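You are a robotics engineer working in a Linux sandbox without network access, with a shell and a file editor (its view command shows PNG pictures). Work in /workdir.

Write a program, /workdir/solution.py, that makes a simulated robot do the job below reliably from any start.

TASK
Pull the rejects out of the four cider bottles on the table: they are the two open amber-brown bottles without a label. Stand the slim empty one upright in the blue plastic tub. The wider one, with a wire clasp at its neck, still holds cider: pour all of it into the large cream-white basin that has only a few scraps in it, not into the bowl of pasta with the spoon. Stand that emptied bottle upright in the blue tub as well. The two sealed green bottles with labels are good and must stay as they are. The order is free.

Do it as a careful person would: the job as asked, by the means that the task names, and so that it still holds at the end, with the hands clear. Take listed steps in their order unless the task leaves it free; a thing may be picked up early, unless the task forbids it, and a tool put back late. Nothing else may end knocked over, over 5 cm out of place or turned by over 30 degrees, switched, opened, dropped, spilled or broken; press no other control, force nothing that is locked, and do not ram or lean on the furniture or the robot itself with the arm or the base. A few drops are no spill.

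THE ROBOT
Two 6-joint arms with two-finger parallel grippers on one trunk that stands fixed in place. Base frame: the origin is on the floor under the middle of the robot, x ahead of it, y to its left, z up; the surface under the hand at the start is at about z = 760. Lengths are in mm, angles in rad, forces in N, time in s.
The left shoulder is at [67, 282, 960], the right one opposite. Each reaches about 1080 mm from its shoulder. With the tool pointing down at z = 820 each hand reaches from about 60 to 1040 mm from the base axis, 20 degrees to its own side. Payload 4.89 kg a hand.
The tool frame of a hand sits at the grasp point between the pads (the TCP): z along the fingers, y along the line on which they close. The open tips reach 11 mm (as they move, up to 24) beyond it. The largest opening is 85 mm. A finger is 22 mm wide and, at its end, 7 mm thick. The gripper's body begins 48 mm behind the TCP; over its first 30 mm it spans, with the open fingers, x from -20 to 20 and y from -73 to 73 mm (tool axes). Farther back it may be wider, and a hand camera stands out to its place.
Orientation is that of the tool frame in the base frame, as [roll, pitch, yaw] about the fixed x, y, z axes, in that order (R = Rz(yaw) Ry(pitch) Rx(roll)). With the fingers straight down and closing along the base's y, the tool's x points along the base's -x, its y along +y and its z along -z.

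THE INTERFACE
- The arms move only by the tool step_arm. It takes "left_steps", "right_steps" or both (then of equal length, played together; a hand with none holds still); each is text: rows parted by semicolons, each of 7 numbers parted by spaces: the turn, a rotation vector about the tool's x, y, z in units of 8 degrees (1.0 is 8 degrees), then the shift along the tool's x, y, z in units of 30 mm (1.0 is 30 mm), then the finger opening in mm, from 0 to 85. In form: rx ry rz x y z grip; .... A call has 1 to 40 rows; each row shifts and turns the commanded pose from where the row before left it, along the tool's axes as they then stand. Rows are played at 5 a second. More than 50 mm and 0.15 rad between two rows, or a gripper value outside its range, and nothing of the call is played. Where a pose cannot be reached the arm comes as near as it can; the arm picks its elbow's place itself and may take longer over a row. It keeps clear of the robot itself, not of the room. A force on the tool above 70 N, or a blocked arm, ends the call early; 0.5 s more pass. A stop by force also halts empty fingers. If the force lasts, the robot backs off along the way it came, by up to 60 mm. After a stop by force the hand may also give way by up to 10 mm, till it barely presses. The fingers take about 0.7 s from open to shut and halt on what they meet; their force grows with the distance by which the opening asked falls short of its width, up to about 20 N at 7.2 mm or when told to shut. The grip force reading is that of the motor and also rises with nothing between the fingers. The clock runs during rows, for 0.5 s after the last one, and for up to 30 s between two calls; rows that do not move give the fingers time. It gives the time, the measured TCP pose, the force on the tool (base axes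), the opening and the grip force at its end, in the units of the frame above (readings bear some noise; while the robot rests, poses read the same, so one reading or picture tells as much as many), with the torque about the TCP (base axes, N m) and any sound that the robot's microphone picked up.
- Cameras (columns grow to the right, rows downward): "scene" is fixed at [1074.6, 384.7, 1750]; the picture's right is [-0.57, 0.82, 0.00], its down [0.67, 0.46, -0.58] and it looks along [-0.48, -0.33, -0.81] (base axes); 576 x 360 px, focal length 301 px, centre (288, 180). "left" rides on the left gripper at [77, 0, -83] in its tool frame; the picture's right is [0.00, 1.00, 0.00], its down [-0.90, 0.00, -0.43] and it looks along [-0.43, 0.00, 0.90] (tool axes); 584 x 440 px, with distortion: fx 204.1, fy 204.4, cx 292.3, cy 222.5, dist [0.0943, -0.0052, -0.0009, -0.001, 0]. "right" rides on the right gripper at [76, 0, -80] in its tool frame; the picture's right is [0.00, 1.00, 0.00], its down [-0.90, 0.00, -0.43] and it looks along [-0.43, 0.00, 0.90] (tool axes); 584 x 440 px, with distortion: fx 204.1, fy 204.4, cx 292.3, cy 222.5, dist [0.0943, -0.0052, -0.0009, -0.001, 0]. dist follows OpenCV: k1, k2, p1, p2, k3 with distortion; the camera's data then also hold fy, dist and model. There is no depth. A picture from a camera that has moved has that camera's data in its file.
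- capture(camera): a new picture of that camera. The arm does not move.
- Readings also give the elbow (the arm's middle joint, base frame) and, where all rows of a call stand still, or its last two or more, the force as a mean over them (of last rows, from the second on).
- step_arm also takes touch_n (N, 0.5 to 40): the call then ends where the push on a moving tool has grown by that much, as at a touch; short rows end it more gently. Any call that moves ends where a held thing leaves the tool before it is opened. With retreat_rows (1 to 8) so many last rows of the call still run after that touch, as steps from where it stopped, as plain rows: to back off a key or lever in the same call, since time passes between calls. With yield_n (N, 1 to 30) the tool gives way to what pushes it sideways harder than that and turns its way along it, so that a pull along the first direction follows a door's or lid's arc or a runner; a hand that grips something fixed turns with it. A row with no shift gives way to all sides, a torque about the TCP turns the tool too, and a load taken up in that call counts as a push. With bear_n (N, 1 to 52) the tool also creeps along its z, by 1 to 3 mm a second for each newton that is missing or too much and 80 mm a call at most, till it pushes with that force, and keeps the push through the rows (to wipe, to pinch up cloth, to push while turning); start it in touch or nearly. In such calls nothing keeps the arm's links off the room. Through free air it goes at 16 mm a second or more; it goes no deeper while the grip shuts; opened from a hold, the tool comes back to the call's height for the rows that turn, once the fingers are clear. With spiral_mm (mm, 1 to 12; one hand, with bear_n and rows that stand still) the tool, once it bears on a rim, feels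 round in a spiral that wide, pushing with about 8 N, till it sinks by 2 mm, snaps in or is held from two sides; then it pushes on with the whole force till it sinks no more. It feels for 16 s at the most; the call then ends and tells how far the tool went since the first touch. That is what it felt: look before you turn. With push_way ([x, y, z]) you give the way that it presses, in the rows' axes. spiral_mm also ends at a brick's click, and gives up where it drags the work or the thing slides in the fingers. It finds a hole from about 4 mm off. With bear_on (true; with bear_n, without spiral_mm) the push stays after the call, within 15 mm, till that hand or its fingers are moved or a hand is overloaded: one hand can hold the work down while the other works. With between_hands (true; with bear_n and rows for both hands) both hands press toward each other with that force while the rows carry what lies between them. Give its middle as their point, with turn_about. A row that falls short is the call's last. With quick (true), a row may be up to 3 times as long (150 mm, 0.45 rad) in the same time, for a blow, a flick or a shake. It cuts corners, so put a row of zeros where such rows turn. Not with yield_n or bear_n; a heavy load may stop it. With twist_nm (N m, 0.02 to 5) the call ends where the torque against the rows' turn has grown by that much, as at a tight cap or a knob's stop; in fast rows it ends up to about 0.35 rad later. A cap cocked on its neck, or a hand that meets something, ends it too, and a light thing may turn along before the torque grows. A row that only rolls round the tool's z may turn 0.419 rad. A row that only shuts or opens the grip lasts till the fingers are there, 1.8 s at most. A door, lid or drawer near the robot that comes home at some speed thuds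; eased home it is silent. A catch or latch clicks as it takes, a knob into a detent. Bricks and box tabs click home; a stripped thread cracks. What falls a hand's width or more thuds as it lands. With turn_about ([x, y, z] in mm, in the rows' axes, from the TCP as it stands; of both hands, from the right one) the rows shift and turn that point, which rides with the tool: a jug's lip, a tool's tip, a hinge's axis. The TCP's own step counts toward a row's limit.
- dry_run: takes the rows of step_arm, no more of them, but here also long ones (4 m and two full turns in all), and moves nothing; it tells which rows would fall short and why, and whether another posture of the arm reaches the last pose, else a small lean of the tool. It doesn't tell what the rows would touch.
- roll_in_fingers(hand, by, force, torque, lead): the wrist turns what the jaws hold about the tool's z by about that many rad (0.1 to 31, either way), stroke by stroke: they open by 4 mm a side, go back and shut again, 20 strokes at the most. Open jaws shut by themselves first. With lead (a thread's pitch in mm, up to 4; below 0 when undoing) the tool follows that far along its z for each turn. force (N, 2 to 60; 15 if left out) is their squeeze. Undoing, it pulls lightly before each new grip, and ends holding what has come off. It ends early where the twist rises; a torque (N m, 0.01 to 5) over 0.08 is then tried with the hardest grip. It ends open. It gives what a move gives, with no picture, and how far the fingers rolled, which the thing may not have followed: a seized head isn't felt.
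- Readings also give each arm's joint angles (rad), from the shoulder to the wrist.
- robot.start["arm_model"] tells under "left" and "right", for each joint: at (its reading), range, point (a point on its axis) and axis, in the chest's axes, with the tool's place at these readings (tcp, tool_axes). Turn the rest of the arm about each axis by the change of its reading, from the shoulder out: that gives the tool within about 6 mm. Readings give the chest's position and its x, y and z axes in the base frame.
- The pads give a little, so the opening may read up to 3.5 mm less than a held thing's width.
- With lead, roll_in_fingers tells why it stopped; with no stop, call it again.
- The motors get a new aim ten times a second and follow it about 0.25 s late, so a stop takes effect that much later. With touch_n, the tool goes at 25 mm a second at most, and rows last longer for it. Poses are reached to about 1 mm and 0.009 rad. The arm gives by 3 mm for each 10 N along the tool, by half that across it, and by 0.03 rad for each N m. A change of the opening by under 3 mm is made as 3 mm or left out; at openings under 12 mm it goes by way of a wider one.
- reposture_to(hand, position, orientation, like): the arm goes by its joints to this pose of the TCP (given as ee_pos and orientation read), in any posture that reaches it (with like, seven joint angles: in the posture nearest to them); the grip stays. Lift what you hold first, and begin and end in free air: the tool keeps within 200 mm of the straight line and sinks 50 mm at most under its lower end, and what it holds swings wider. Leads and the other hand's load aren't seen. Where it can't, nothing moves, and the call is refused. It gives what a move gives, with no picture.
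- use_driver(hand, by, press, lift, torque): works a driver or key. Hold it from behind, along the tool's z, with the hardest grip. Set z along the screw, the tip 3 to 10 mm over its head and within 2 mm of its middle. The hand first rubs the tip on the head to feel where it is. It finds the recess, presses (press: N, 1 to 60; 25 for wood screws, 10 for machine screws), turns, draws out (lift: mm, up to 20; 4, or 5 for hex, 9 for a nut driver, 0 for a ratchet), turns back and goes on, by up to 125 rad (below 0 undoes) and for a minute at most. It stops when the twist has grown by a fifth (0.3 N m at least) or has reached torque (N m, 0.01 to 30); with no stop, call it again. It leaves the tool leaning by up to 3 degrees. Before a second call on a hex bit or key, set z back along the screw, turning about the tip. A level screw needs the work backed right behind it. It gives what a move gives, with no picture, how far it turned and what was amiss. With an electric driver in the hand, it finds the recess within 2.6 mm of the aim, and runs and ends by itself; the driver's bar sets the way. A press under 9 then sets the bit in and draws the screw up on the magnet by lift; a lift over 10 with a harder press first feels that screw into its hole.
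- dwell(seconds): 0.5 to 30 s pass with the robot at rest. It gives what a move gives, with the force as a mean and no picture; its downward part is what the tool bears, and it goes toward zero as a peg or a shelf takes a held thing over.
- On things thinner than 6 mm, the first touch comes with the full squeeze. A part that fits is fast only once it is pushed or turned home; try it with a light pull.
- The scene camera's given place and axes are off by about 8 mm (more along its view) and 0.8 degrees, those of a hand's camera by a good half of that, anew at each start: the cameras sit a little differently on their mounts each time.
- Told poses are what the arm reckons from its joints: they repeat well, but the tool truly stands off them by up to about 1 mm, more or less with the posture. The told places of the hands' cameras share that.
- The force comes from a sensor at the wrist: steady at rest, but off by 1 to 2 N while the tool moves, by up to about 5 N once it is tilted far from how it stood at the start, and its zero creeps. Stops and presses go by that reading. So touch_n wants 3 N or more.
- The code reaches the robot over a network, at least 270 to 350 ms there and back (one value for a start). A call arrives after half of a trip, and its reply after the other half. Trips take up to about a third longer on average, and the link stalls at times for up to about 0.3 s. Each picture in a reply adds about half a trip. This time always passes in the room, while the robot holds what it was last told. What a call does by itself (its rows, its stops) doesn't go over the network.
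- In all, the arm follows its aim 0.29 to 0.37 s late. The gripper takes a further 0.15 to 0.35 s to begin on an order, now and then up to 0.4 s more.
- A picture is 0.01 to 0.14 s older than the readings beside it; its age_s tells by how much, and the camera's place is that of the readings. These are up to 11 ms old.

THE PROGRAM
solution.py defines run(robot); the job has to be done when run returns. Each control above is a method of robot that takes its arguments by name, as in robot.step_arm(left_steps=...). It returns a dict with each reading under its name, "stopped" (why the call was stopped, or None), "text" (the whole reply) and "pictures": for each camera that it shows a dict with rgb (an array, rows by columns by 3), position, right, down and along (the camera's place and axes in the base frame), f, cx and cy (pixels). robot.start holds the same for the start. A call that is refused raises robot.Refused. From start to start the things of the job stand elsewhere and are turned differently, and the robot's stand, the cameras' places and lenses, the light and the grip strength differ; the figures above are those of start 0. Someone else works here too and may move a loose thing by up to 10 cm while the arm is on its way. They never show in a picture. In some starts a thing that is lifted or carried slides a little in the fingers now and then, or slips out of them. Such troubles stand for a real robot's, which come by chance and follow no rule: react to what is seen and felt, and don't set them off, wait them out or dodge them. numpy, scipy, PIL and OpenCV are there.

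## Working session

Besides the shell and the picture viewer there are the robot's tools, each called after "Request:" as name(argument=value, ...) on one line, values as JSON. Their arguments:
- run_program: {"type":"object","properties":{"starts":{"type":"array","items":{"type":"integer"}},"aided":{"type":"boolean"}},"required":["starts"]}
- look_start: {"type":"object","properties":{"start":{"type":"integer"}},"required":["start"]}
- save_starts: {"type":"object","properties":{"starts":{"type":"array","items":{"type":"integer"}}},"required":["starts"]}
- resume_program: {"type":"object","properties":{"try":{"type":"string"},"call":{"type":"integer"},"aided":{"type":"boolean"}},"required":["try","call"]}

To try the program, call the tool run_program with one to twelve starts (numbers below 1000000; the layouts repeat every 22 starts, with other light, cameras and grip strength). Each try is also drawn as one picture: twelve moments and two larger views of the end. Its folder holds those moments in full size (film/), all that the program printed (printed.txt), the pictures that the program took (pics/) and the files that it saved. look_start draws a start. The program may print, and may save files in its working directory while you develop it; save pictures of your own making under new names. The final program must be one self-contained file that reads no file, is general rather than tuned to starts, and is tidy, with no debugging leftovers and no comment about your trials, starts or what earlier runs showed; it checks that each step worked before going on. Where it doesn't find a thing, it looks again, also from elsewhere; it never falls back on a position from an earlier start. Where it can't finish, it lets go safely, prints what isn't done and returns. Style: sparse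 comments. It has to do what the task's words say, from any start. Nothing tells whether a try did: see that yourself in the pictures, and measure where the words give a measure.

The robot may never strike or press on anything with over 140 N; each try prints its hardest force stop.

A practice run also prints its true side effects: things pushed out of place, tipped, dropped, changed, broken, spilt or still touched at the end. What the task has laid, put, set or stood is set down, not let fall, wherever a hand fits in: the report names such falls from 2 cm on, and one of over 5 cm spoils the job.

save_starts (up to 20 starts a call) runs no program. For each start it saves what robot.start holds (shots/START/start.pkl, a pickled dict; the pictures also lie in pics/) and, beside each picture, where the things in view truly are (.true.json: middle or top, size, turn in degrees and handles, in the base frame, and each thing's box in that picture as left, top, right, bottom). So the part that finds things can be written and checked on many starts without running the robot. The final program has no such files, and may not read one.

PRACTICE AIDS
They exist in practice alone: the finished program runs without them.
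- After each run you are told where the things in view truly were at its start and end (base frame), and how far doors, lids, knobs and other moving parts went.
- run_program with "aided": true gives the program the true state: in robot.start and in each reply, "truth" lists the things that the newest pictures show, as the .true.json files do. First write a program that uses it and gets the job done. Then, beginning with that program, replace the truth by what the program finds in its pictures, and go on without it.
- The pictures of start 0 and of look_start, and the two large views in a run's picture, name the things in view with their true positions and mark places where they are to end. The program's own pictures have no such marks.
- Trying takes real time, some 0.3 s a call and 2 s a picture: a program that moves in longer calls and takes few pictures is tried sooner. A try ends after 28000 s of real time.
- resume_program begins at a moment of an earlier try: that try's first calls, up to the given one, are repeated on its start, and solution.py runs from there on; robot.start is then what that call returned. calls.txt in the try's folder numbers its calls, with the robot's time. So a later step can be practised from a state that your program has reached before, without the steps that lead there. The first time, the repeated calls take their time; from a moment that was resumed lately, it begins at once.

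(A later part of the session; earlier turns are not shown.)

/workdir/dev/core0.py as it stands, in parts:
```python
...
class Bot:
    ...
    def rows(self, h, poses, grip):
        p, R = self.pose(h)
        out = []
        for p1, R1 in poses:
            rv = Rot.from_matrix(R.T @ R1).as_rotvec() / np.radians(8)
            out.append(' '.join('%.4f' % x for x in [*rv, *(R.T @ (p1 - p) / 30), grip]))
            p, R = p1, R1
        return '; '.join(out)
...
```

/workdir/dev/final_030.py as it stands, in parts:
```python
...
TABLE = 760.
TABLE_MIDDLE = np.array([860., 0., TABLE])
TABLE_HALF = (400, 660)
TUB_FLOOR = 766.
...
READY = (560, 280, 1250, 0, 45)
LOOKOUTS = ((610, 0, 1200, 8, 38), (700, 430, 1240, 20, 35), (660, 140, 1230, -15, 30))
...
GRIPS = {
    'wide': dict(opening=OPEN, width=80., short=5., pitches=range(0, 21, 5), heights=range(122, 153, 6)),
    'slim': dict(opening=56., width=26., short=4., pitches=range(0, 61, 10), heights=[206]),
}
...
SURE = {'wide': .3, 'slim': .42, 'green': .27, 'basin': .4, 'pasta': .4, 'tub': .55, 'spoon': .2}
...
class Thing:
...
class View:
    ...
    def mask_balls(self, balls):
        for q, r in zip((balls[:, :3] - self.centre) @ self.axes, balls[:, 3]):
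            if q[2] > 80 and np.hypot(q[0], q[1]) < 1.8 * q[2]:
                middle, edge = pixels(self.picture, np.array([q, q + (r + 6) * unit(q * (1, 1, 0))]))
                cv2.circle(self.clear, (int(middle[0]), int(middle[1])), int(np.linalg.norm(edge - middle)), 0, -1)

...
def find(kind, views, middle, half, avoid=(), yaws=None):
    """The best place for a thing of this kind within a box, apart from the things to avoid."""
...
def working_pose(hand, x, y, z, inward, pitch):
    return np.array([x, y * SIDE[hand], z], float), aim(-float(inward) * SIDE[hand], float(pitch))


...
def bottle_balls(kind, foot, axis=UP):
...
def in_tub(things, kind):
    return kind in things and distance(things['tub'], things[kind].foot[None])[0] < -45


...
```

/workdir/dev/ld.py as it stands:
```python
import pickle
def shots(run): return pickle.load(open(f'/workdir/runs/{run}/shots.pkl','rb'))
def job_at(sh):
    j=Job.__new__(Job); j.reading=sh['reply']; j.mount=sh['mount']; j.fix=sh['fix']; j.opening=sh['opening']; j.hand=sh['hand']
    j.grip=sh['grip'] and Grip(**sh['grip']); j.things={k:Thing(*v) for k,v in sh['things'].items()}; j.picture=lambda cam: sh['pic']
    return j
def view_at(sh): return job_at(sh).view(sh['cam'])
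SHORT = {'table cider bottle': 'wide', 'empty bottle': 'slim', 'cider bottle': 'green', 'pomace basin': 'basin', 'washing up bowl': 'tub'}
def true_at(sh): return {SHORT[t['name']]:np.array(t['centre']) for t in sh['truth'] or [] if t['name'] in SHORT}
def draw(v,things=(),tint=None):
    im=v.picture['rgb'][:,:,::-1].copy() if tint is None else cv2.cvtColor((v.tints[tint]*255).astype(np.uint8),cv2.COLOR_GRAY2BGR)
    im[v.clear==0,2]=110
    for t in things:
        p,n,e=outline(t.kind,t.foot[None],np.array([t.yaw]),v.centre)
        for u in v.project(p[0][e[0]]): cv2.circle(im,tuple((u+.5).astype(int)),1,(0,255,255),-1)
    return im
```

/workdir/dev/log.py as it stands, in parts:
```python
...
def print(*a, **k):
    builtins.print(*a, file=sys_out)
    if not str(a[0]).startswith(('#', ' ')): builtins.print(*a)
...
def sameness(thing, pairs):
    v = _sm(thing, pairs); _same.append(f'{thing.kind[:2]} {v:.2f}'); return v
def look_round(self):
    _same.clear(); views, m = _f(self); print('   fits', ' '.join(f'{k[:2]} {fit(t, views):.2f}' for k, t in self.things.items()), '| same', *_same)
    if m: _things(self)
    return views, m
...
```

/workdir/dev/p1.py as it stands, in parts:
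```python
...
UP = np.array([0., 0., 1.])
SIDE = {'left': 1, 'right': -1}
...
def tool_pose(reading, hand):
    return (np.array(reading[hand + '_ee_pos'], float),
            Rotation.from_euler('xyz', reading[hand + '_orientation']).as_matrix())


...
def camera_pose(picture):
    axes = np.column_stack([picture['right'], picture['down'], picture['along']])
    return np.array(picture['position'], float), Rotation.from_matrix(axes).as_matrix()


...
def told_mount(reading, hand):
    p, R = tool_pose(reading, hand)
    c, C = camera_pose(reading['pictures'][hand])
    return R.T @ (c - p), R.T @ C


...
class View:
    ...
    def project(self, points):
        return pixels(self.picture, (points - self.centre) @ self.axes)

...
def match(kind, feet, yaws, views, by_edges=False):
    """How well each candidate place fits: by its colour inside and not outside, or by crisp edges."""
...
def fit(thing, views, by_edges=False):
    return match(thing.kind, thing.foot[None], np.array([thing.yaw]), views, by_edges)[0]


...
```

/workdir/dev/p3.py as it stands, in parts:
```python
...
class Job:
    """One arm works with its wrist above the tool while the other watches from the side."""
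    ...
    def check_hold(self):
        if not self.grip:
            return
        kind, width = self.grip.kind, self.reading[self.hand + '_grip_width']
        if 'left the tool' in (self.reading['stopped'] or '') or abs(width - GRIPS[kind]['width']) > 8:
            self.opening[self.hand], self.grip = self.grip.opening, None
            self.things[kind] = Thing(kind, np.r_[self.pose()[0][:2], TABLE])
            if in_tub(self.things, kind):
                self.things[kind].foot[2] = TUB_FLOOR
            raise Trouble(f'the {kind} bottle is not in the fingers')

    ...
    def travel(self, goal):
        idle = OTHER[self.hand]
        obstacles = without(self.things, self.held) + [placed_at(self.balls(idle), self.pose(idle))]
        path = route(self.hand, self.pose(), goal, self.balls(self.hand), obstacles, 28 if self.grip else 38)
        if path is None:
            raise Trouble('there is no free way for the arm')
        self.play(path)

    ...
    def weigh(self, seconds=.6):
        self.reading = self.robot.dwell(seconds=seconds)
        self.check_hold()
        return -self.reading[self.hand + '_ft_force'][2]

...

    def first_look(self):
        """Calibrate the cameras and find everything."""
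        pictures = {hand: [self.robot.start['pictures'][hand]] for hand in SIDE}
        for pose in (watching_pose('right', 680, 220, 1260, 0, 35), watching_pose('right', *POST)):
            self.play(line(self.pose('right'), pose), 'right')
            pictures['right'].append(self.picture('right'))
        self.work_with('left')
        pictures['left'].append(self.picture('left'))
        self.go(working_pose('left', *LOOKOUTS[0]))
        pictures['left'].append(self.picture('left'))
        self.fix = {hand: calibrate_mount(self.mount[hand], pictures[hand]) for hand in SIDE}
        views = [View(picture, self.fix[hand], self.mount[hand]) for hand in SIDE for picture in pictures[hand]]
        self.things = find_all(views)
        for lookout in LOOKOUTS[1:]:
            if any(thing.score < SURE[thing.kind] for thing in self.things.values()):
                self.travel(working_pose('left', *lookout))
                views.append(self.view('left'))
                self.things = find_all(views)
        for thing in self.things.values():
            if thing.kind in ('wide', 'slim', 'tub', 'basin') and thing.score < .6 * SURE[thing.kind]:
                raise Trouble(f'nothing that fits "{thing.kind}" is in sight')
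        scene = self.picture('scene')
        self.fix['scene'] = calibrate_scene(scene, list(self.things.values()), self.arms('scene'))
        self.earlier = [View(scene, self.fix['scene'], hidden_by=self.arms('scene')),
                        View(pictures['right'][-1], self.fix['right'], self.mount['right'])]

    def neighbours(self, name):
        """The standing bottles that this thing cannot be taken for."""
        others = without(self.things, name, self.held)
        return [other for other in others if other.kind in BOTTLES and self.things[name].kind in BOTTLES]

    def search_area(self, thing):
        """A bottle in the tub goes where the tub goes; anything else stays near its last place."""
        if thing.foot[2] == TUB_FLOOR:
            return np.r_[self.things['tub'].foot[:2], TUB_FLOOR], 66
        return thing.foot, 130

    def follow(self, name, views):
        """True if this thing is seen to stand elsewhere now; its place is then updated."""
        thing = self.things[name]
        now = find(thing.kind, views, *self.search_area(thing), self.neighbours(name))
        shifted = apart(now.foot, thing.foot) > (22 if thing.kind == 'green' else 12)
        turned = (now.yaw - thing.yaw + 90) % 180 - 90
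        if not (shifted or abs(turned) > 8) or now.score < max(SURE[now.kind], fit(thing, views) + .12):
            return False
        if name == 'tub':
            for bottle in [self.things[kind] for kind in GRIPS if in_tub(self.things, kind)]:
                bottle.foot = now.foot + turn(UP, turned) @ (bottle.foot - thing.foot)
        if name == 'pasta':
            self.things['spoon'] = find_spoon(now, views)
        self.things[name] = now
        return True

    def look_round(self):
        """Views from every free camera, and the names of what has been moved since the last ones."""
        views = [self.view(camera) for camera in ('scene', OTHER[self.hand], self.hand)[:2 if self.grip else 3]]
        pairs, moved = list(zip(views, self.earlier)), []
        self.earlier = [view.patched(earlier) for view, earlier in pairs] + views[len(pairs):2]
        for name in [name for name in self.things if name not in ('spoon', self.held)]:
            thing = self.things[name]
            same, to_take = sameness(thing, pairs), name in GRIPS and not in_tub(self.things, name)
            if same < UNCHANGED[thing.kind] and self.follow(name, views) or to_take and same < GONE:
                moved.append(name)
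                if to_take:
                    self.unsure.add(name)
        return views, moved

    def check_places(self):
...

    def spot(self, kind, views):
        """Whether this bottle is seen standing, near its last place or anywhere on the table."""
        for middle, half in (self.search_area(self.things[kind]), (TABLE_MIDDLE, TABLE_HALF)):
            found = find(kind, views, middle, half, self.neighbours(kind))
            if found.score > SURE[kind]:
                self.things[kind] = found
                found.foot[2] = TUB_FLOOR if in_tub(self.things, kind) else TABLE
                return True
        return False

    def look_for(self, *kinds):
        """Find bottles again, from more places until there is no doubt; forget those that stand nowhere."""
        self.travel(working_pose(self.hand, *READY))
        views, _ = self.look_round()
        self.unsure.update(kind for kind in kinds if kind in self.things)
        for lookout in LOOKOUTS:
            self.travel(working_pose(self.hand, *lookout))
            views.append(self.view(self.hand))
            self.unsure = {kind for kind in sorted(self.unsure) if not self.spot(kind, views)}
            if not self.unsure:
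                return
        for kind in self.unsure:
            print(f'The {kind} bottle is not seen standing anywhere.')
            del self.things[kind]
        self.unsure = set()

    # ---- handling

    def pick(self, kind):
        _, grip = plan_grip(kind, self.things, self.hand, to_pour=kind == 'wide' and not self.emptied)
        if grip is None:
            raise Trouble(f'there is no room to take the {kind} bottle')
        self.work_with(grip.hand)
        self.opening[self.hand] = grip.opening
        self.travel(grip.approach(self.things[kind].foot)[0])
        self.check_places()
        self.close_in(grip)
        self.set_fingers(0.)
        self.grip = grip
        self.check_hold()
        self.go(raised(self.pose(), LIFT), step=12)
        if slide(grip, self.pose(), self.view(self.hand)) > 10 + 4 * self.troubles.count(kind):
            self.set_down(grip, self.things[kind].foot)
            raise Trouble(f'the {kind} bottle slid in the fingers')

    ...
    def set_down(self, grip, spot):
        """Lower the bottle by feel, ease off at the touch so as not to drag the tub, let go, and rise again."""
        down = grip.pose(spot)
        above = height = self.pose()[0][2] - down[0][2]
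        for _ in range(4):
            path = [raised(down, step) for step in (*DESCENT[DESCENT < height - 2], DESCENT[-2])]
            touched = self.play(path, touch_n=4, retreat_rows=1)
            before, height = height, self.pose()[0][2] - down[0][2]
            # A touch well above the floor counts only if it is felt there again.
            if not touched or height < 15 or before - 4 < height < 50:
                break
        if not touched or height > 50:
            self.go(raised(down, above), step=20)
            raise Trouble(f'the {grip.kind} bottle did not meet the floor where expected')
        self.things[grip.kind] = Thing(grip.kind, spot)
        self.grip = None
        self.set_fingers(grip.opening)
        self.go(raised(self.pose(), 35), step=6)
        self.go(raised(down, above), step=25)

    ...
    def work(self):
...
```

```bash
cd /workdir/dev; cat > replay.py <<'E'
"""Feed a try's recorded pictures to the program, with an ideal arm."""
import sys, glob, json, pickle
from PIL import Image
src = open(sys.argv[3]).read() if len(sys.argv) > 3 else open('p1.py').read()+open('p2.py').read()+open('p3.py').read()
exec(src + open('ld.py').read())
RUN = sys.argv[1]; LAST = int(sys.argv[2])
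def load(f):
    d = json.load(open(f[:-4] + '.json')); d['rgb'] = np.array(Image.open(f).convert('RGB')); return d
class Stop(BaseException): pass
class Fake:
    class Refused(Exception): pass
    def __init__(s):
        s.start = pickle.load(open(f'../shots/{RUN.split("start")[1]}/start.pkl', 'rb'))
        fs = sorted(glob.glob(f'../runs/{RUN}/pics/*.png'))
        s.start['pictures'] = {f.split('_')[-1][:-4]: load(f) for f in fs[:3]}
        s.queue = fs[3:]; s.r = dict(s.start, stopped=None); s.n = 0; s.w = 7.
    def capture(s, camera):
        f = s.queue.pop(0)
        if int(f.split('/')[-1][:3]) > LAST: raise Stop
        if not f.endswith(camera + '.png'): print('OUT OF STEP', f, camera); raise Stop
        p = load(f); s.now = f[-14:]
        if camera in SIDE:
            m = job.mount[camera]; P, R = tool_pose(s.r, camera); e = np.linalg.norm(P + R @ m[0] - p['position'])
            if e > 5: print('   (pose off by %.0f at %s)' % (e, s.now))
        return dict(s.r, pictures={camera: p})
    def put(s, h, p, R):
        s.r = dict(s.r); s.r[h + '_ee_pos'] = p; s.r[h + '_orientation'] = Rotation.from_matrix(R).as_euler('xyz'); s.r['stopped'] = None
    def step_arm(s, touch_n=None, retreat_rows=None, **kw):
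        (k, rows), = kw.items(); h = k.split('_')[0]; p, R = tool_pose(s.r, h)
        for row in rows.split(';'):
            v = np.array(row.split(), float); p = p + R @ v[3:6] * 30; R = R @ Rotation.from_rotvec(v[:3] * 8, degrees=True).as_matrix()
        if retreat_rows: p = p + 27 * UP
        s.put(h, p, R)
        s.r[h + '_grip_width'] = v[6] if v[6] > 0 else (79. if p[2] < 940 else 26.) if s.r[h + '_grip_width'] in (85., 56.) or not job.grip else s.r[h + '_grip_width']
        if R[2, 0] < 0: s.w = 5.
        return s.r
    def reposture_to(s, hand, position, orientation, like):
        s.put(hand, np.array(position), Rotation.from_euler('xyz', orientation).as_matrix()); return s.r
    def dwell(s, seconds):
        s.r = dict(s.r); s.r[job.hand + '_ft_force'] = [0, 0, -s.w]; return s.r
def show(T): print('   things', ' '.join(f'{k}({t.foot[0]:.0f},{t.foot[1]:.0f} {t.score:.2f})' for k, t in T.items()))
_sm = sameness; _same = []
def sameness(thing, pairs):
    v = _sm(thing, pairs); _same.append(f'{thing.kind[:2]} {v:.2f}'); return v
_lr = Job.look_round; KEEP = []
def look_round(self):
    _same.clear(); before = {k: copy(t) for k, t in self.things.items()}; earlier = list(self.earlier); views, m = _lr(self)
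    print(fake.now, 'fits', ' '.join(f'{k[:2]} {fit(t, views):.2f}' for k, t in self.things.items()), '| same', *_same, m)
    KEEP.append((before, earlier, views, {k: copy(t) for k, t in self.things.items()}))
    if m: show(self.things)
    return views, m
Job.look_round = look_round
for name in ('first_look', 'look_for'):
    def wrap(f):
        def g(self, *a):
            try: return f(self, *a)
            finally: show(self.things)
        return g
    setattr(Job, name, wrap(getattr(Job, name)))
fake = Fake(); job = Job(fake)
try: job.work()
except Stop: pass
E
cat > r1.py <<'E'
exec(open('replay.py').read())
before, earlier, views, after = KEEP[3]
ims=[]
for v,T in ((earlier[0],before),(views[0],after),(earlier[1],before),(views[1],after)):
    im=draw(v,[T['green 1']]); c=v.project((before['green 1'].foot+130*UP)[None])[0].astype(int)
    im=cv2.copyMakeBorder(im,100,100,100,100,0)[c[1]+20:c[1]+180,c[0]+20:c[0]+180]
    ims.append(cv2.resize(im,None,fx=2.5,fy=2.5,interpolation=cv2.INTER_CUBIC))
cv2.imwrite('../pics/r78.png',np.hstack(ims))
print([fit(before['green 1'],[v]) for v in views],[fit(after['green 1'],[v]) for v in views], fit(before['green 1'],views), fit(after['green 1'],views))
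E
time python3 r1.py 031_start78 90 final_030.py
```

```text
   things basin(681,-411 0.65) pasta(926,410 0.56) tub(679,-12 0.84) spoon(905,407 0.44) green 1(941,79 0.42) green 2(936,-161 0.39) slim(920,-37 0.72) wide(1001,243 0.55)
s/016_left.png fits ba 0.70 pa 0.33 tu 0.61 sp 0.30 gr 0.35 gr 0.36 sl 0.71 wi 0.41 | same ba 0.97 pa 0.99 tu 0.97 gr 0.98 gr 1.00 sl 1.00 wi 1.00 []
s/020_left.png fits ba 0.71 pa 0.29 tu 0.61 sp 0.26 gr 0.37 gr 0.34 sl 0.70 wi 0.41 | same ba 1.00 pa 1.00 tu 1.00 gr 0.99 gr 1.00 sl 1.00 wi 1.00 []
s/024_left.png fits ba 0.72 pa 0.27 tu 0.61 sp 0.16 gr 0.30 gr 0.34 sl 0.70 wi 0.32 | same ba 1.00 pa 1.00 tu 0.99 gr 0.99 gr 1.00 sl 1.00 wi 1.00 []
/036_right.png fits ba 0.61 pa 0.37 tu 0.35 sp 0.14 gr 0.43 gr 0.32 sl 0.68 wi -0.02 | same ba 0.95 pa 0.99 tu 0.93 gr 0.31 gr 1.00 sl 1.00 ['green 1']
   things basin(681,-411 0.65) pasta(926,410 0.56) tub(679,-12 0.84) spoon(905,407 0.44) green 1(897,4 0.49) green 2(936,-161 0.39) slim(920,-37 0.72) wide(995,239 0.55)
No longer where it was: green 1
/039_right.png fits ba 0.57 pa 0.37 tu 0.35 sp 0.15 gr 0.44 gr 0.32 sl 0.68 wi -0.02 | same ba 1.00 pa 1.00 tu 1.00 gr 1.00 gr 1.00 sl 1.00 []
/044_right.png fits ba 0.63 pa 0.25 tu 0.44 sp 0.09 gr 0.47 gr 0.36 sl 0.72 wi -0.02 | same ba 0.97 pa 1.00 tu 1.00 gr 1.00 gr 1.00 sl 1.00 []
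Trying again: the bottle has not become lighter
/059_right.png fits ba 0.52 pa 0.02 tu 0.30 sp 0.02 gr 0.40 gr 0.32 sl 0.69 wi -0.01 | same ba 0.84 pa 0.50 tu 0.80 gr 1.00 gr 1.00 sl 1.00 []
/070_right.png fits ba 0.53 pa 0.20 tu 0.34 sp 0.09 gr 0.50 gr 0.37 sl 0.74 wi -0.02 | same ba 1.00 pa 0.50 tu 0.94 gr 1.00 gr 1.00 sl 1.00 []
Trying again: the bottle has not become lighter
OUT OF STEP ../runs/031_start78/pics/071_left.png scene
[np.float64(0.29447648510405394), np.float64(0.2673505942026774)] [np.float64(0.0016540150759111524), np.float64(0.43349652820163304)] 0.31226005463668477 0.4334793470852638
real	0m20.504s
user	0m20.739s
sys	0m1.038s
```

View /workdir/pics/r78.png

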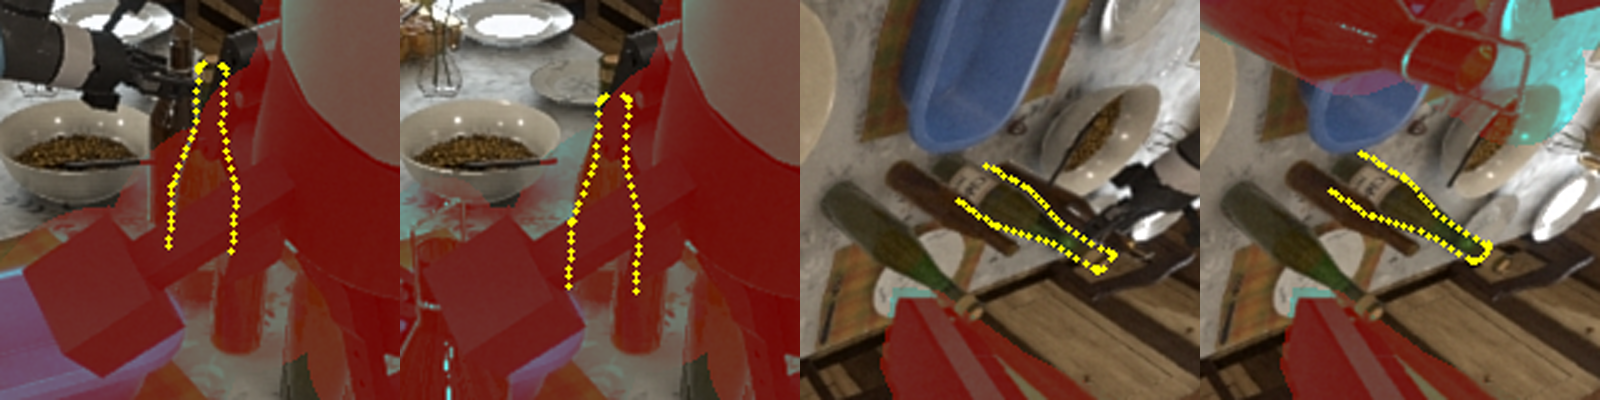

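```bash
cd /workdir; grep -H -iE "no longer|moved" runs/*/printed.txt | cut -c1-140; echo; grep -h "same" runs/02[0-9]*/log.txt runs/01[3-9]*/log.txt 2>/dev/null | grep -oE "same.*" | grep -oE "gr [-0-9.]+" | awk '{print $2}' | sort -n | head -30 | tr '\n' ' '; ls dev/t1?.py; head -30 dev/mv.py
```

```text
runs/015_start1/printed.txt:No longer where it was: slim
runs/015_start12/printed.txt:No longer where it was: slim
runs/015_start14/printed.txt:No longer where it was: slim
runs/015_start20/printed.txt:No longer where it was: slim
runs/015_start4/printed.txt:No longer where it was: slim
runs/015_start9/printed.txt:No longer where it was: wide
runs/023_start0/printed.txt:Refused: row 1 steps farther than a row can; nothing moved
runs/026_start64/printed.txt:No longer where it was: wide
runs/031_start78/printed.txt:No longer where it was: green 1
runs/031_start82/printed.txt:No longer where it was: wide

0.53 0.58 0.61 0.63 0.65 0.66 0.67 0.68 0.68 0.69 0.69 0.69 0.69 0.70 0.72 0.72 0.73 0.74 0.74 0.74 0.75 0.76 0.76 0.76 0.77 0.78 0.79 0.79 0.79 0.79 dev/t10.py
dev/t11.py
dev/t12.py
dev/t13.py
dev/t14.py
dev/t15.py
dev/t16.py
dev/t17.py
dev/t18.py

# ---- dev: the robot itself shifts a bottle, then forgets having done so
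_work = Job.work
def work(self):
    self.first_look()
    things, earlier = dict(self.things), list(self.earlier)
    rng = np.random.default_rng(int(self.robot.start['left_ee_pos'][0] * 10))
    kind = ('wide', 'slim')[rng.integers(2)]
    self.pick(kind)
    for _ in range(300):
        foot = np.r_[self.things[kind].foot[:2], TABLE] + rng.uniform(50, 100) * heading(rng.uniform(0, 360))
        if all(distance(o, (foot + 60 * UP)[None])[0] > 62 for o in without(things, kind)) and plan_stand(self.grip, self.things, [foot])[0] > 8: break
    print('DEV moves', kind, things[kind].foot.round(), '->', foot.round())
    self.stand([foot]); self.travel(working_pose(self.hand, *LOOKOUTS[0]))
    self.things, self.earlier = things, earlier
    self.first_look = lambda: None
    _work(self)
Job.work = work
```

```bash
cd /workdir/dev; python3 - <<'E'
p=open('p3.py').read()
def rep(a,b):
    global p
    assert p.count(a)==1,(a,p.count(a))
    p=p.replace(a,b)
rep('''        thing = self.things[name]
        now = find(thing.kind, views, *self.search_area(thing), self.neighbours(name))
''','''        thing = self.things[name]
        if thing.kind == 'green' and fit(thing, views) > SURE['green']:
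            return False
        now = find(thing.kind, views, *self.search_area(thing), self.neighbours(name))
''')
rep('''                if to_take:
                    self.unsure.add(name)
        return views, moved
''','''                if to_take or thing.kind == 'green':
                    self.unsure.add(name)
        return views, moved

    def disregard(self, kind):
        """A bottle that the robot takes or sets down is no sign that things before or behind it have moved."""
        for view in self.earlier:
            view.mask_balls(bottle_balls(kind, self.things[kind].foot))
''')
old=p[p.index("    def spot(self, kind, views):"):p.index("    # ---- handling")]
new='''    def spot(self, name, views):
        """Whether this bottle is seen standing, near its last place or anywhere on the table."""
        thing = self.things[name]
        for middle, half in (self.search_area(thing), (TABLE_MIDDLE, TABLE_HALF)):
            found = find(thing.kind, views, middle, half, self.neighbours(name))
            if found.score > SURE[thing.kind]:
                self.things[name] = found
                found.foot[2] = TUB_FLOOR if in_tub(self.things, name) else TABLE
                return True
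        return False

    def look_for(self, *names):
        """Find bottles again, from more places until there is no doubt; forget rejects that stand nowhere."""
        self.travel(working_pose(self.hand, *READY))
        views, _ = self.look_round()
        self.unsure.update(name for name in names if name in self.things)
        for lookout in LOOKOUTS:
            self.travel(working_pose(self.hand, *lookout))
            views.append(self.view(self.hand))
            self.unsure = {name for name in sorted(self.unsure) if not self.spot(name, views)}
            if not self.unsure:
                return
        for name in self.unsure & set(GRIPS):
            print(f'The {name} bottle is not seen standing anywhere.')
            del self.things[name]
        self.unsure = set()

'''
rep(old,new)
rep('''        self.grip = grip
        self.check_hold()
''','''        self.grip = grip
        self.disregard(kind)
        self.check_hold()
''')
rep('''        self.things[grip.kind] = Thing(grip.kind, spot)
        self.grip = None
''','''        self.things[grip.kind], self.grip = Thing(grip.kind, spot), None
        self.disregard(grip.kind)
''')
open('p3.py','w').write(p)
r=open('replay.py').read()
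r=r.replace("        if R[2, 0] < 0: s.w = 5.\n","").replace("p = p + R @ v[3:6] * 30;","p = p + R @ v[3:6] * 30; s.w = 5. if job.grip and h == job.hand and R[2, 0] < 0 else s.w;")
open('replay.py','w').write(r)
E
python3 replay.py 031_start78 90 final_030.py; echo; python3 replay.py 031_start78 90
```

```text
   things basin(681,-411 0.65) pasta(926,410 0.56) tub(679,-12 0.84) spoon(905,407 0.44) green 1(941,79 0.42) green 2(936,-161 0.39) slim(920,-37 0.72) wide(1001,243 0.55)
s/016_left.png fits ba 0.70 pa 0.33 tu 0.61 sp 0.30 gr 0.35 gr 0.36 sl 0.71 wi 0.41 | same ba 0.97 pa 0.99 tu 0.97 gr 0.98 gr 1.00 sl 1.00 wi 1.00 []
s/020_left.png fits ba 0.71 pa 0.29 tu 0.61 sp 0.26 gr 0.37 gr 0.34 sl 0.70 wi 0.41 | same ba 1.00 pa 1.00 tu 1.00 gr 0.99 gr 1.00 sl 1.00 wi 1.00 []
s/024_left.png fits ba 0.72 pa 0.27 tu 0.61 sp 0.16 gr 0.30 gr 0.34 sl 0.70 wi 0.32 | same ba 1.00 pa 1.00 tu 0.99 gr 0.99 gr 1.00 sl 1.00 wi 1.00 []
/036_right.png fits ba 0.61 pa 0.37 tu 0.35 sp 0.14 gr 0.43 gr 0.32 sl 0.68 wi -0.02 | same ba 0.95 pa 0.99 tu 0.93 gr 0.31 gr 1.00 sl 1.00 ['green 1']
   things basin(681,-411 0.65) pasta(926,410 0.56) tub(679,-12 0.84) spoon(905,407 0.44) green 1(897,4 0.49) green 2(936,-161 0.39) slim(920,-37 0.72) wide(995,239 0.55)
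No longer where it was: green 1
/039_right.png fits ba 0.57 pa 0.37 tu 0.35 sp 0.15 gr 0.44 gr 0.32 sl 0.68 wi -0.02 | same ba 1.00 pa 1.00 tu 1.00 gr 1.00 gr 1.00 sl 1.00 []
/044_right.png fits ba 0.63 pa 0.25 tu 0.44 sp 0.09 gr 0.47 gr 0.36 sl 0.72 wi -0.02 | same ba 0.97 pa 1.00 tu 1.00 gr 1.00 gr 1.00 sl 1.00 []
/059_right.png fits ba 0.66 pa 0.03 tu 0.59 sp 0.02 gr 0.42 gr 0.34 sl 0.71 wi -0.01 | same ba 0.86 pa 0.94 tu 0.97 gr 1.00 gr 1.00 sl 1.00 []
Trying again: there is no room to take the slim bottle
s/071_left.png fits ba 0.57 pa 0.24 tu 0.64 sp 0.09 gr 0.29 gr 0.33 sl 0.76 wi 0.62 | same ba 1.00 pa 0.88 tu 0.96 gr 1.00 gr 1.00 sl 1.00 wi -0.04 []
s/075_left.png fits ba 0.62 pa 0.42 tu 0.63 sp 0.36 gr 0.25 gr 0.34 sl 0.69 wi 0.68 | same ba 1.00 pa 1.00 tu 0.98 gr 1.00 gr 1.00 sl 1.00 wi 1.00 []
   things basin(681,-411 0.65) pasta(926,410 0.56) tub(679,-12 0.84) spoon(905,407 0.44) green 1(897,4 0.49) green 2(936,-161 0.39) slim(919,-35 0.57) wide(728,-17 0.00)
Trying again: there is no room to take the slim bottle
s/083_left.png fits ba 0.60 pa 0.45 tu 0.68 sp 0.33 gr 0.25 gr 0.31 sl 0.66 wi 0.66 | same ba 0.94 pa 1.00 tu 0.90 gr 1.00 gr 1.00 sl 1.00 wi 1.00 []
s/087_left.png fits ba 0.60 pa 0.42 tu 0.63 sp 0.35 gr 0.23 gr 0.35 sl 0.65 wi 0.68 | same ba 0.94 pa 1.00 tu 0.89 gr 1.00 gr 1.00 sl 1.00 wi 1.00 []
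   things basin(681,-411 0.65) pasta(926,410 0.56) tub(679,-12 0.84) spoon(905,407 0.44) green 1(897,4 0.49) green 2(936,-161 0.39) slim(915,-33 0.63) wide(728,-17 0.00)
Trying again: there is no room to take the slim bottle

   things basin(681,-411 0.65) pasta(926,410 0.56) tub(679,-12 0.84) spoon(905,407 0.44) green 1(941,79 0.42) green 2(936,-161 0.39) slim(920,-37 0.72) wide(1001,243 0.55)
s/016_left.png fits ba 0.70 pa 0.33 tu 0.61 sp 0.30 gr 0.35 gr 0.36 sl 0.71 wi 0.41 | same ba 0.97 pa 0.99 tu 0.97 gr 0.98 gr 1.00 sl 1.00 wi 1.00 []
s/020_left.png fits ba 0.71 pa 0.29 tu 0.61 sp 0.26 gr 0.37 gr 0.34 sl 0.70 wi 0.41 | same ba 1.00 pa 1.00 tu 1.00 gr 0.99 gr 1.00 sl 1.00 wi 1.00 []
s/024_left.png fits ba 0.72 pa 0.27 tu 0.61 sp 0.16 gr 0.30 gr 0.34 sl 0.70 wi 0.32 | same ba 1.00 pa 1.00 tu 0.99 gr 0.99 gr 1.00 sl 1.00 wi 1.00 []
/036_right.png fits ba 0.61 pa 0.37 tu 0.35 sp 0.14 gr 0.31 gr 0.32 sl 0.68 wi -0.02 | same ba 0.95 pa 0.99 tu 0.93 gr 0.90 gr 1.00 sl 1.00 []
/039_right.png fits ba 0.53 pa 0.24 tu 0.13 sp 0.12 gr 0.30 gr 0.34 sl 0.71 wi -0.02 | same ba 1.00 pa 0.94 tu 0.40 gr 1.00 gr 1.00 sl 1.00 []
/044_right.png fits ba 0.48 pa 0.10 tu 0.26 sp 0.01 gr 0.23 gr 0.31 sl 0.64 wi -0.01 | same ba 0.74 pa 0.99 tu 0.39 gr 1.00 gr 1.00 sl 1.00 []
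OUT OF STEP ../runs/031_start78/pics/069_scene.png left
```

View /workdir/runs/031_start82/film.png

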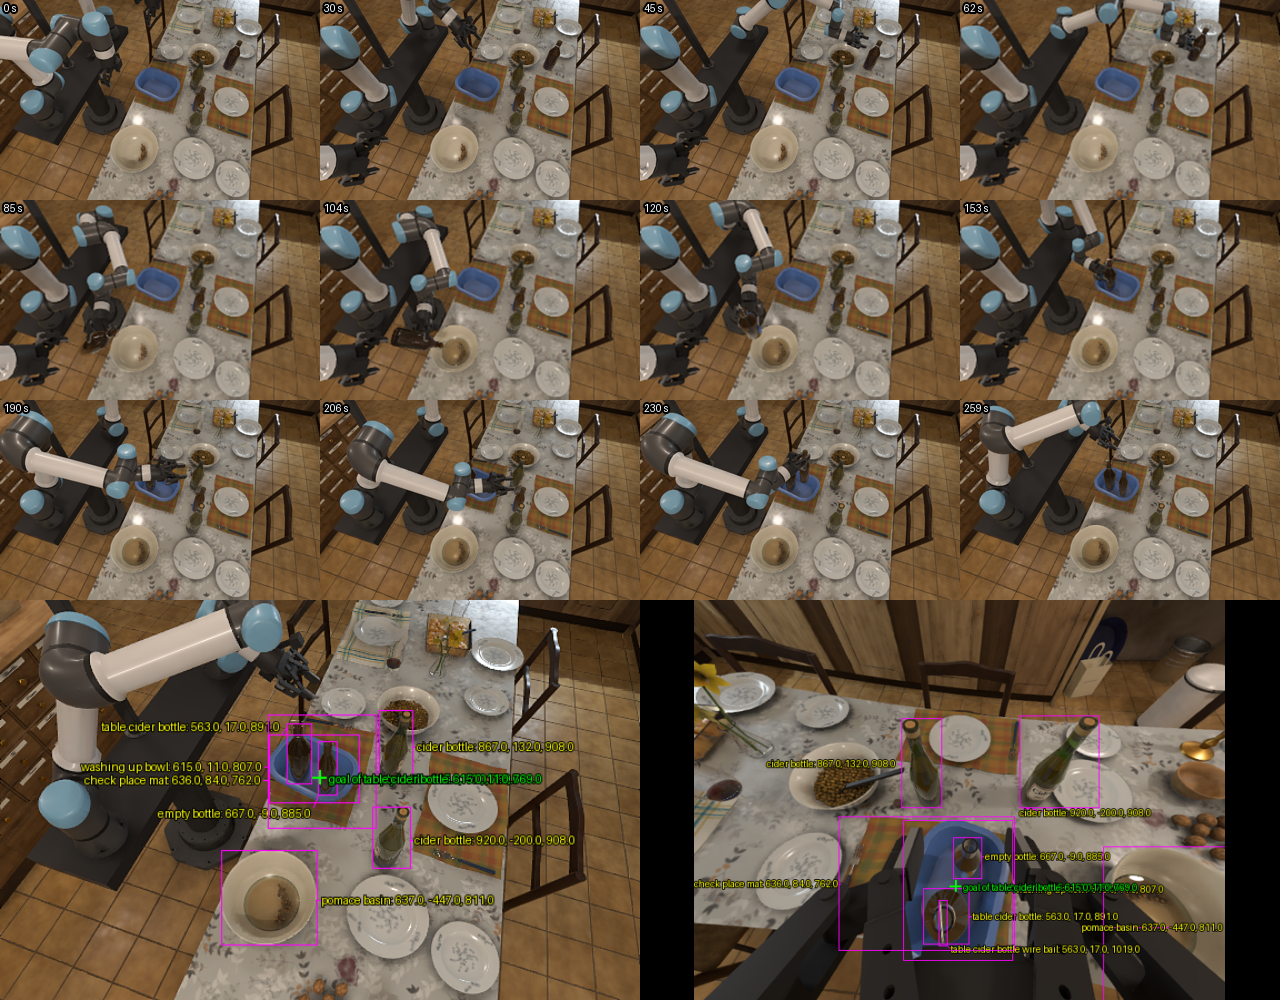

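Request:
save_starts(starts=[82,64])

```text
shots/82: start.pkl, pics/000_scene.true.json, pics/000_right.true.json, pics/000_left.true.json
shots/64: start.pkl, pics/000_scene.true.json, pics/000_right.true.json, pics/000_left.true.json
```

```bash
cd /workdir/dev; python3 replay.py 031_start82 900 final_030.py; echo; python3 replay.py 031_start82 900;  echo; python3 replay.py 026_start64 900 final_026.py
```

```text
   things basin(634,-451 0.74) pasta(867,392 0.48) tub(620,5 0.81) spoon(849,389 0.46) green 1(920,-204 0.40) green 2(870,127 0.39) slim(916,-57 0.72) wide(1084,396 0.34)
s/016_left.png fits ba 0.79 pa 0.34 tu 0.71 sp -0.09 gr 0.26 gr 0.36 sl 0.66 wi 0.36 | same ba 0.91 pa 0.99 tu 0.99 gr 1.00 gr 0.99 sl 1.00 wi 0.99 []
s/020_left.png fits ba 0.80 pa 0.32 tu 0.72 sp -0.09 gr 0.26 gr 0.42 sl 0.66 wi 0.39 | same ba 1.00 pa 1.00 tu 1.00 gr 1.00 gr 1.00 sl 1.00 wi 1.00 []
s/024_left.png fits ba 0.79 pa 0.34 tu 0.72 sp -0.09 gr 0.26 gr 0.44 sl 0.65 wi 0.21 | same ba 1.00 pa 0.99 tu 1.00 gr 1.00 gr 0.97 sl 1.00 wi 0.99 []
/036_right.png fits ba 0.77 pa 0.49 tu 0.71 sp -0.09 gr 0.26 gr 0.39 sl 0.67 wi 0.03 | same ba 0.67 pa 0.99 tu 0.99 gr 1.00 gr 0.78 sl 1.00 []
/041_right.png fits ba 0.78 pa 0.34 tu 0.71 sp -0.08 gr 0.26 gr 0.37 sl 0.67 wi 0.02 | same ba 0.64 pa 0.96 tu 0.98 gr 1.00 gr 0.99 sl 1.00 []
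/056_right.png fits ba 0.79 pa 0.35 tu 0.71 sp -0.09 gr 0.27 gr 0.35 sl 0.67 wi 0.03 | same ba 0.84 pa 0.98 tu 0.96 gr 1.00 gr 1.00 sl 1.00 []
/070_right.png fits ba 0.47 pa 0.46 tu 0.42 sp 0.28 gr 0.18 gr 0.32 sl 0.40 wi 0.79 | same ba 0.94 pa 1.00 tu 0.97 gr 1.00 gr 1.00 sl 1.00 wi 0.71 ['wide']
   things basin(634,-451 0.74) pasta(867,392 0.48) tub(620,5 0.81) spoon(849,389 0.46) green 1(920,-204 0.40) green 2(870,127 0.39) slim(916,-57 0.72) wide(568,30 0.80)
No longer where it was: wide
/075_right.png fits ba 0.47 pa 0.48 tu 0.42 sp 0.29 gr 0.18 gr 0.32 sl 0.41 wi 0.80 | same ba 0.99 pa 1.00 tu 0.99 gr 1.00 gr 1.00 sl 1.00 wi 1.00 []
/079_right.png fits ba 0.46 pa 0.42 tu 0.37 sp 0.27 gr 0.18 gr 0.40 sl 0.45 wi 0.65 | same ba 0.96 pa 1.00 tu 0.98 gr 0.99 gr 1.00 sl 1.00 wi 0.94 []
/083_right.png fits ba 0.48 pa 0.41 tu 0.31 sp 0.31 gr 0.18 gr 0.33 sl 0.42 wi 0.70 | same ba 0.96 pa 0.99 tu 0.90 gr 0.97 gr 1.00 sl 0.95 wi 0.90 []
s/092_left.png fits ba 0.48 pa 0.47 tu 0.44 sp 0.28 gr 0.18 gr 0.35 sl 0.00 wi 0.79 | same ba 0.93 pa 0.99 tu 0.98 gr 0.83 gr 0.87 wi 1.00 []
/101_right.png fits ba 0.53 pa 0.42 tu 0.55 sp 0.16 gr 0.23 gr 0.39 sl 0.61 wi 0.69 | same ba 0.96 pa 1.00 tu 0.82 gr 1.00 gr 1.00 sl -0.05 wi 0.84 ['tub', 'wide']
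   things basin(634,-451 0.74) pasta(867,392 0.48) tub(614,19 0.59) spoon(849,389 0.46) green 1(920,-204 0.40) green 2(870,127 0.39) slim(661,8 0.00) wide(564,28 0.82)
   things basin(634,-451 0.74) pasta(867,392 0.48) tub(614,19 0.59) spoon(849,389 0.46) green 1(920,-204 0.40) green 2(870,127 0.39) slim(668,-3 0.74) wide(565,21 0.76)

   things basin(634,-451 0.74) pasta(867,392 0.48) tub(620,5 0.81) spoon(849,389 0.46) green 1(920,-204 0.40) green 2(870,127 0.39) slim(916,-57 0.72) wide(1084,396 0.34)
s/016_left.png fits ba 0.79 pa 0.34 tu 0.71 sp -0.09 gr 0.26 gr 0.36 sl 0.66 wi 0.36 | same ba 0.91 pa 0.99 tu 0.99 gr 1.00 gr 0.99 sl 1.00 wi 0.99 []
s/020_left.png fits ba 0.80 pa 0.32 tu 0.72 sp -0.09 gr 0.26 gr 0.42 sl 0.66 wi 0.39 | same ba 1.00 pa 1.00 tu 1.00 gr 1.00 gr 1.00 sl 1.00 wi 1.00 []
s/024_left.png fits ba 0.79 pa 0.34 tu 0.72 sp -0.09 gr 0.26 gr 0.44 sl 0.65 wi 0.21 | same ba 1.00 pa 0.99 tu 1.00 gr 1.00 gr 0.97 sl 1.00 wi 0.99 []
/036_right.png fits ba 0.77 pa 0.49 tu 0.71 sp -0.09 gr 0.26 gr 0.39 sl 0.67 wi 0.03 | same ba 0.67 pa 0.99 tu 0.99 gr 1.00 gr 0.97 sl 1.00 []
/041_right.png fits ba 0.78 pa 0.34 tu 0.71 sp -0.08 gr 0.26 gr 0.37 sl 0.67 wi 0.02 | same ba 0.64 pa 0.96 tu 0.98 gr 1.00 gr 0.99 sl 1.00 []
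/056_right.png fits ba 0.79 pa 0.35 tu 0.71 sp -0.09 gr 0.27 gr 0.35 sl 0.67 wi 0.03 | same ba 0.84 pa 0.98 tu 0.96 gr 1.00 gr 1.00 sl 1.00 []
/070_right.png fits ba 0.47 pa 0.46 tu 0.42 sp 0.28 gr 0.18 gr 0.32 sl 0.40 wi 0.65 | same ba 0.94 pa 1.00 tu 0.97 gr 1.00 gr 1.00 sl 1.00 wi 1.00 []
   (pose off by 124 at /075_right.png)
/075_right.png fits ba 0.47 pa 0.48 tu 0.28 sp 0.29 gr 0.19 gr 0.31 sl 0.41 wi 0.54 | same ba 0.99 pa 1.00 tu 0.90 gr 1.00 gr 1.00 sl 1.00 wi 1.00 []
   (pose off by 90 at /079_right.png)
/079_right.png fits ba 0.49 pa 0.42 tu 0.25 sp 0.26 gr 0.18 gr 0.39 sl 0.55 wi 0.54 | same ba 0.95 pa 1.00 tu 0.83 gr 1.00 gr 1.00 sl 1.00 wi 0.93 []
OUT OF STEP ../runs/031_start82/pics/081_scene.png right

   things basin(647,-239 0.68) pasta(920,455 0.52) tub(647,130 0.86) spoon(893,450 0.41) green 1(928,172 0.44) green 2(924,-112 0.42) slim(955,25 0.68) wide(997,288 0.43)
s/016_left.png fits ba 0.58 pa 0.29 tu 0.63 sp 0.40 gr 0.32 gr 0.40 sl 0.64 wi 0.31 | same ba 0.99 pa 1.00 tu 0.95 gr 1.00 gr 1.00 sl 1.00 wi 1.00 []
s/020_left.png fits ba 0.65 pa 0.19 tu 0.69 sp 0.35 gr 0.46 gr 0.34 sl 0.55 wi 0.28 | same ba 1.00 pa 1.00 tu 1.00 gr 1.00 gr 1.00 sl 1.00 wi 1.00 []
s/024_left.png fits ba 0.65 pa 0.02 tu 0.72 sp 0.04 gr 0.34 gr 0.35 sl 0.58 wi 0.16 | same ba 1.00 pa 0.80 tu 0.98 gr 0.92 gr 1.00 sl 1.00 wi 1.00 []
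/036_right.png fits ba 0.57 pa 0.23 tu 0.74 sp 0.39 gr 0.37 gr 0.31 sl 0.58 wi -0.04 | same ba 0.99 pa 0.84 tu 0.98 gr 0.94 gr 1.00 sl 1.00 []
/041_right.png fits ba 0.61 pa 0.29 tu 0.72 sp 0.57 gr 0.35 gr 0.32 sl 0.57 wi -0.04 | same ba 0.98 pa 1.00 tu 1.00 gr 1.00 gr 1.00 sl 1.00 []
/056_right.png fits ba 0.55 pa 0.22 tu 0.71 sp 0.39 gr 0.37 gr 0.33 sl 0.58 wi -0.05 | same ba 0.86 pa 1.00 tu 0.93 gr 1.00 gr 1.00 sl 1.00 []
s/066_left.png fits ba 0.54 pa 0.22 tu 0.50 sp 0.39 gr 0.38 gr 0.30 sl 0.66 wi 0.75 | same ba 1.00 pa 1.00 tu 0.93 gr 1.00 gr 1.00 sl 1.00 wi 0.03 ['wide']
   things basin(647,-239 0.68) pasta(920,455 0.52) tub(647,130 0.86) spoon(893,450 0.41) green 1(928,172 0.44) green 2(924,-112 0.42) slim(955,25 0.68) wide(635,70 0.82)
No longer where it was: wide
s/070_left.png fits ba 0.52 pa 0.22 tu 0.59 sp 0.39 gr 0.39 gr 0.30 sl 0.67 wi 0.75 | same ba 1.00 pa 1.00 tu 0.86 gr 1.00 gr 0.97 sl 1.00 wi 1.00 []
s/074_left.png fits ba 0.59 pa 0.23 tu 0.59 sp 0.39 gr 0.42 gr 0.41 sl 0.66 wi 0.75 | same ba 1.00 pa 1.00 tu 1.00 gr 0.98 gr 1.00 sl 1.00 wi 1.00 []
s/078_left.png fits ba 0.63 pa 0.23 tu 0.61 sp 0.38 gr 0.39 gr 0.40 sl 0.53 wi 0.70 | same ba 1.00 pa 1.00 tu 0.98 gr 1.00 gr 0.98 sl 0.99 wi 0.89 []
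/088_right.png fits ba 0.60 pa 0.22 tu 0.67 sp 0.39 gr 0.39 gr 0.35 sl -0.04 wi 0.72 | same ba 1.00 pa 1.00 tu 0.95 gr 0.96 gr 0.97 wi 0.99 []
s/097_left.png fits ba 0.60 pa 0.47 tu 0.71 sp 0.53 gr 0.39 gr 0.34 sl 0.66 wi 0.59 | same ba 1.00 pa 1.00 tu 0.94 gr 1.00 gr 1.00 sl 0.36 wi 0.85 []
   things basin(647,-239 0.68) pasta(920,455 0.52) tub(647,130 0.86) spoon(893,450 0.41) green 1(928,172 0.44) green 2(924,-112 0.42) slim(651,177 0.66) wide(640,82 0.68)
```

```bash
cd /workdir; for s in 1 12 14 20 4 9; do echo == $s; cat runs/015_start$s/printed.txt | cut -c1-150; grep -E "TRUE (slim|wide) \[" runs/015_start$s/log.txt | head -6; done; grep -l "DEV moves" runs/*/printed.txt | head -20
```

```text
== 1
DEV moves slim [899.  -8. 760.] -> [880.  44. 760.]
No longer where it was: slim
Done.
real 1513
      TRUE slim [896.0, -8.0, 879.0] yaw 114.0 tilt 0
      TRUE wide [944.0, 288.0, 885.0] yaw -90.0 tilt 0
      TRUE slim [896.0, -9.0, 879.0] yaw 114.0 tilt 0
      TRUE slim [879.0, 44.0, 879.0] yaw 149.0 tilt 0
      TRUE wide [944.0, 287.0, 885.0] yaw -91.0 tilt 0
      TRUE wide [563.0, 63.0, 891.0] yaw -130.0 tilt 0
== 12
DEV moves slim [910. -38. 760.] -> [963. -55. 760.]
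No longer where it was: slim
Done.
real 1414
      TRUE slim [912.0, -38.0, 879.0] yaw 175.0 tilt 0
      TRUE wide [994.0, 238.0, 885.0] yaw -90.0 tilt 0
      TRUE slim [961.0, -54.0, 879.0] yaw -176.0 tilt 0
      TRUE wide [994.0, 237.0, 885.0] yaw -91.0 tilt 0
      TRUE wide [723.0, -19.0, 891.0] yaw -131.0 tilt 0
      TRUE wide [724.0, -20.0, 891.0] yaw -130.0 tilt 0
== 14
DEV moves slim [888. -60. 760.] -> [828. -26. 760.]
No longer where it was: slim
Done.
real 1392
      TRUE slim [890.0, -59.0, 879.0] yaw 142.0 tilt 0
      TRUE wide [1055.0, 408.0, 885.0] yaw 74.0 tilt 0
      TRUE slim [890.0, -60.0, 879.0] yaw 142.0 tilt 0
      TRUE slim [829.0, -26.0, 879.0] yaw 142.0 tilt 0
      TRUE wide [1055.0, 407.0, 885.0] yaw 73.0 tilt 0
      TRUE wide [595.0, -40.0, 891.0] yaw 33.0 tilt 0
== 20
DEV moves slim [954.  24. 760.] -> [894.  44. 760.]
No longer where it was: slim
Done.
real 1372
      TRUE slim [951.0, 26.0, 879.0] yaw -69.0 tilt 0
      TRUE wide [994.0, 288.0, 885.0] yaw -90.0 tilt 0
      TRUE slim [951.0, 27.0, 879.0] yaw -69.0 tilt 0
      TRUE slim [892.0, 45.0, 879.0] yaw -69.0 tilt 0
      TRUE wide [994.0, 289.0, 885.0] yaw -89.0 tilt 0
      TRUE wide [642.0, 83.0, 891.0] yaw -113.0 tilt 0
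== 4
DEV moves slim [876.  80. 760.] -> [937.  55. 760.]
No longer where it was: slim
Done.
real 1437
      TRUE slim [876.0, 83.0, 879.0] yaw 53.0 tilt 0
      TRUE wide [944.0, 338.0, 885.0] yaw -90.0 tilt 0
      TRUE slim [876.0, 82.0, 879.0] yaw 53.0 tilt 0
      TRUE slim [934.0, 57.0, 879.0] yaw 53.0 tilt 0
      TRUE wide [658.0, 153.0, 891.0] yaw -61.0 tilt 0
      TRUE wide [664.0, 152.0, 891.0] yaw -61.0 tilt 0
== 9
DEV moves wide [941. 285. 760.] -> [1010.  311.  760.]
No longer where it was: wide
Done.
real 1231
      TRUE slim [860.0, -20.0, 879.0] yaw -90.0 tilt 0
      TRUE wide [944.0, 288.0, 885.0] yaw -90.0 tilt 0
      TRUE wide [945.0, 287.0, 885.0] yaw -91.0 tilt 0
      TRUE wide [1009.0, 311.0, 888.0] yaw -131.0 tilt 0
      TRUE wide [1009.0, 309.0, 888.0] yaw -131.0 tilt 1
      TRUE wide [630.0, 133.0, 891.0] yaw -139.0 tilt 0
runs/015_start1/printed.txt
runs/015_start12/printed.txt
runs/015_start14/printed.txt
runs/015_start20/printed.txt
runs/015_start4/printed.txt
runs/015_start9/printed.txt
```

```bash
cd /workdir; python3 - <<'E'
import re,glob,numpy as np
n=0
for f in sorted(glob.glob('runs/*/log.txt')):
    t=open(f).read()
    if 'TRUE' not in t: continue
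    n+=1; last={}
    for l in t.splitlines():
        m=re.match(r'\s+TRUE (\w+) (held|\[[^]]*\])',l)
        if not m: continue
        k=m.group(1)
        if m.group(2)=='held': last[k]=None; continue
        p=np.array(eval(m.group(2)))
        if last.get(k) is not None and np.linalg.norm((p-last[k])[:2])>14: print(f,k,last[k],p)
        last[k]=p
print(n)
E
```

```text
runs/021_start13/log.txt tub [657.  67. 807.] [665.  54. 807.]
runs/021_start13/log.txt wide [665.  20. 891.] [673.   8. 891.]
runs/021_start21/log.txt tub [684.  57. 807.] [707.  59. 807.]
runs/021_start21/log.txt wide [733.  63. 891.] [755.  65. 891.]
runs/021_start21/log.txt tub [707.  59. 807.] [722.  57. 807.]
runs/021_start21/log.txt wide [755.  65. 891.] [770.  63. 892.]
runs/021_start21/log.txt tub [722.  57. 807.] [736.  53. 808.]
runs/021_start4/log.txt tub [611. 153. 807.] [630. 147. 807.]
runs/021_start4/log.txt wide [648. 157. 891.] [667. 153. 891.]
runs/021_start4/log.txt tub [630. 147. 807.] [652. 137. 807.]
runs/021_start4/log.txt wide [667. 153. 891.] [688. 145. 891.]
runs/021_start6/log.txt tub [617.  81. 807.] [631.  78. 807.]
runs/021_start6/log.txt wide [661.  73. 891.] [675.  70. 891.]
runs/021_start6/log.txt tub [631.  78. 807.] [678.  53. 807.]
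runs/021_start6/log.txt wide [675.  70. 891.] [722.  49. 892.]
runs/021_start6/log.txt tub [678.  53. 807.] [694.  41. 807.]
runs/021_start6/log.txt wide [722.  49. 892.] [738.  39. 892.]
runs/021_start8/log.txt tub [656. -11. 807.] [660.   9. 807.]
runs/021_start8/log.txt wide [658.  41. 891.] [662.  61. 891.]
runs/022_start16/log.txt basin [ 637. -447.  811.] [ 650. -423.  825.]
runs/022_start16/log.txt basin [ 650. -423.  825.] [ 625. -446.  811.]
80
```

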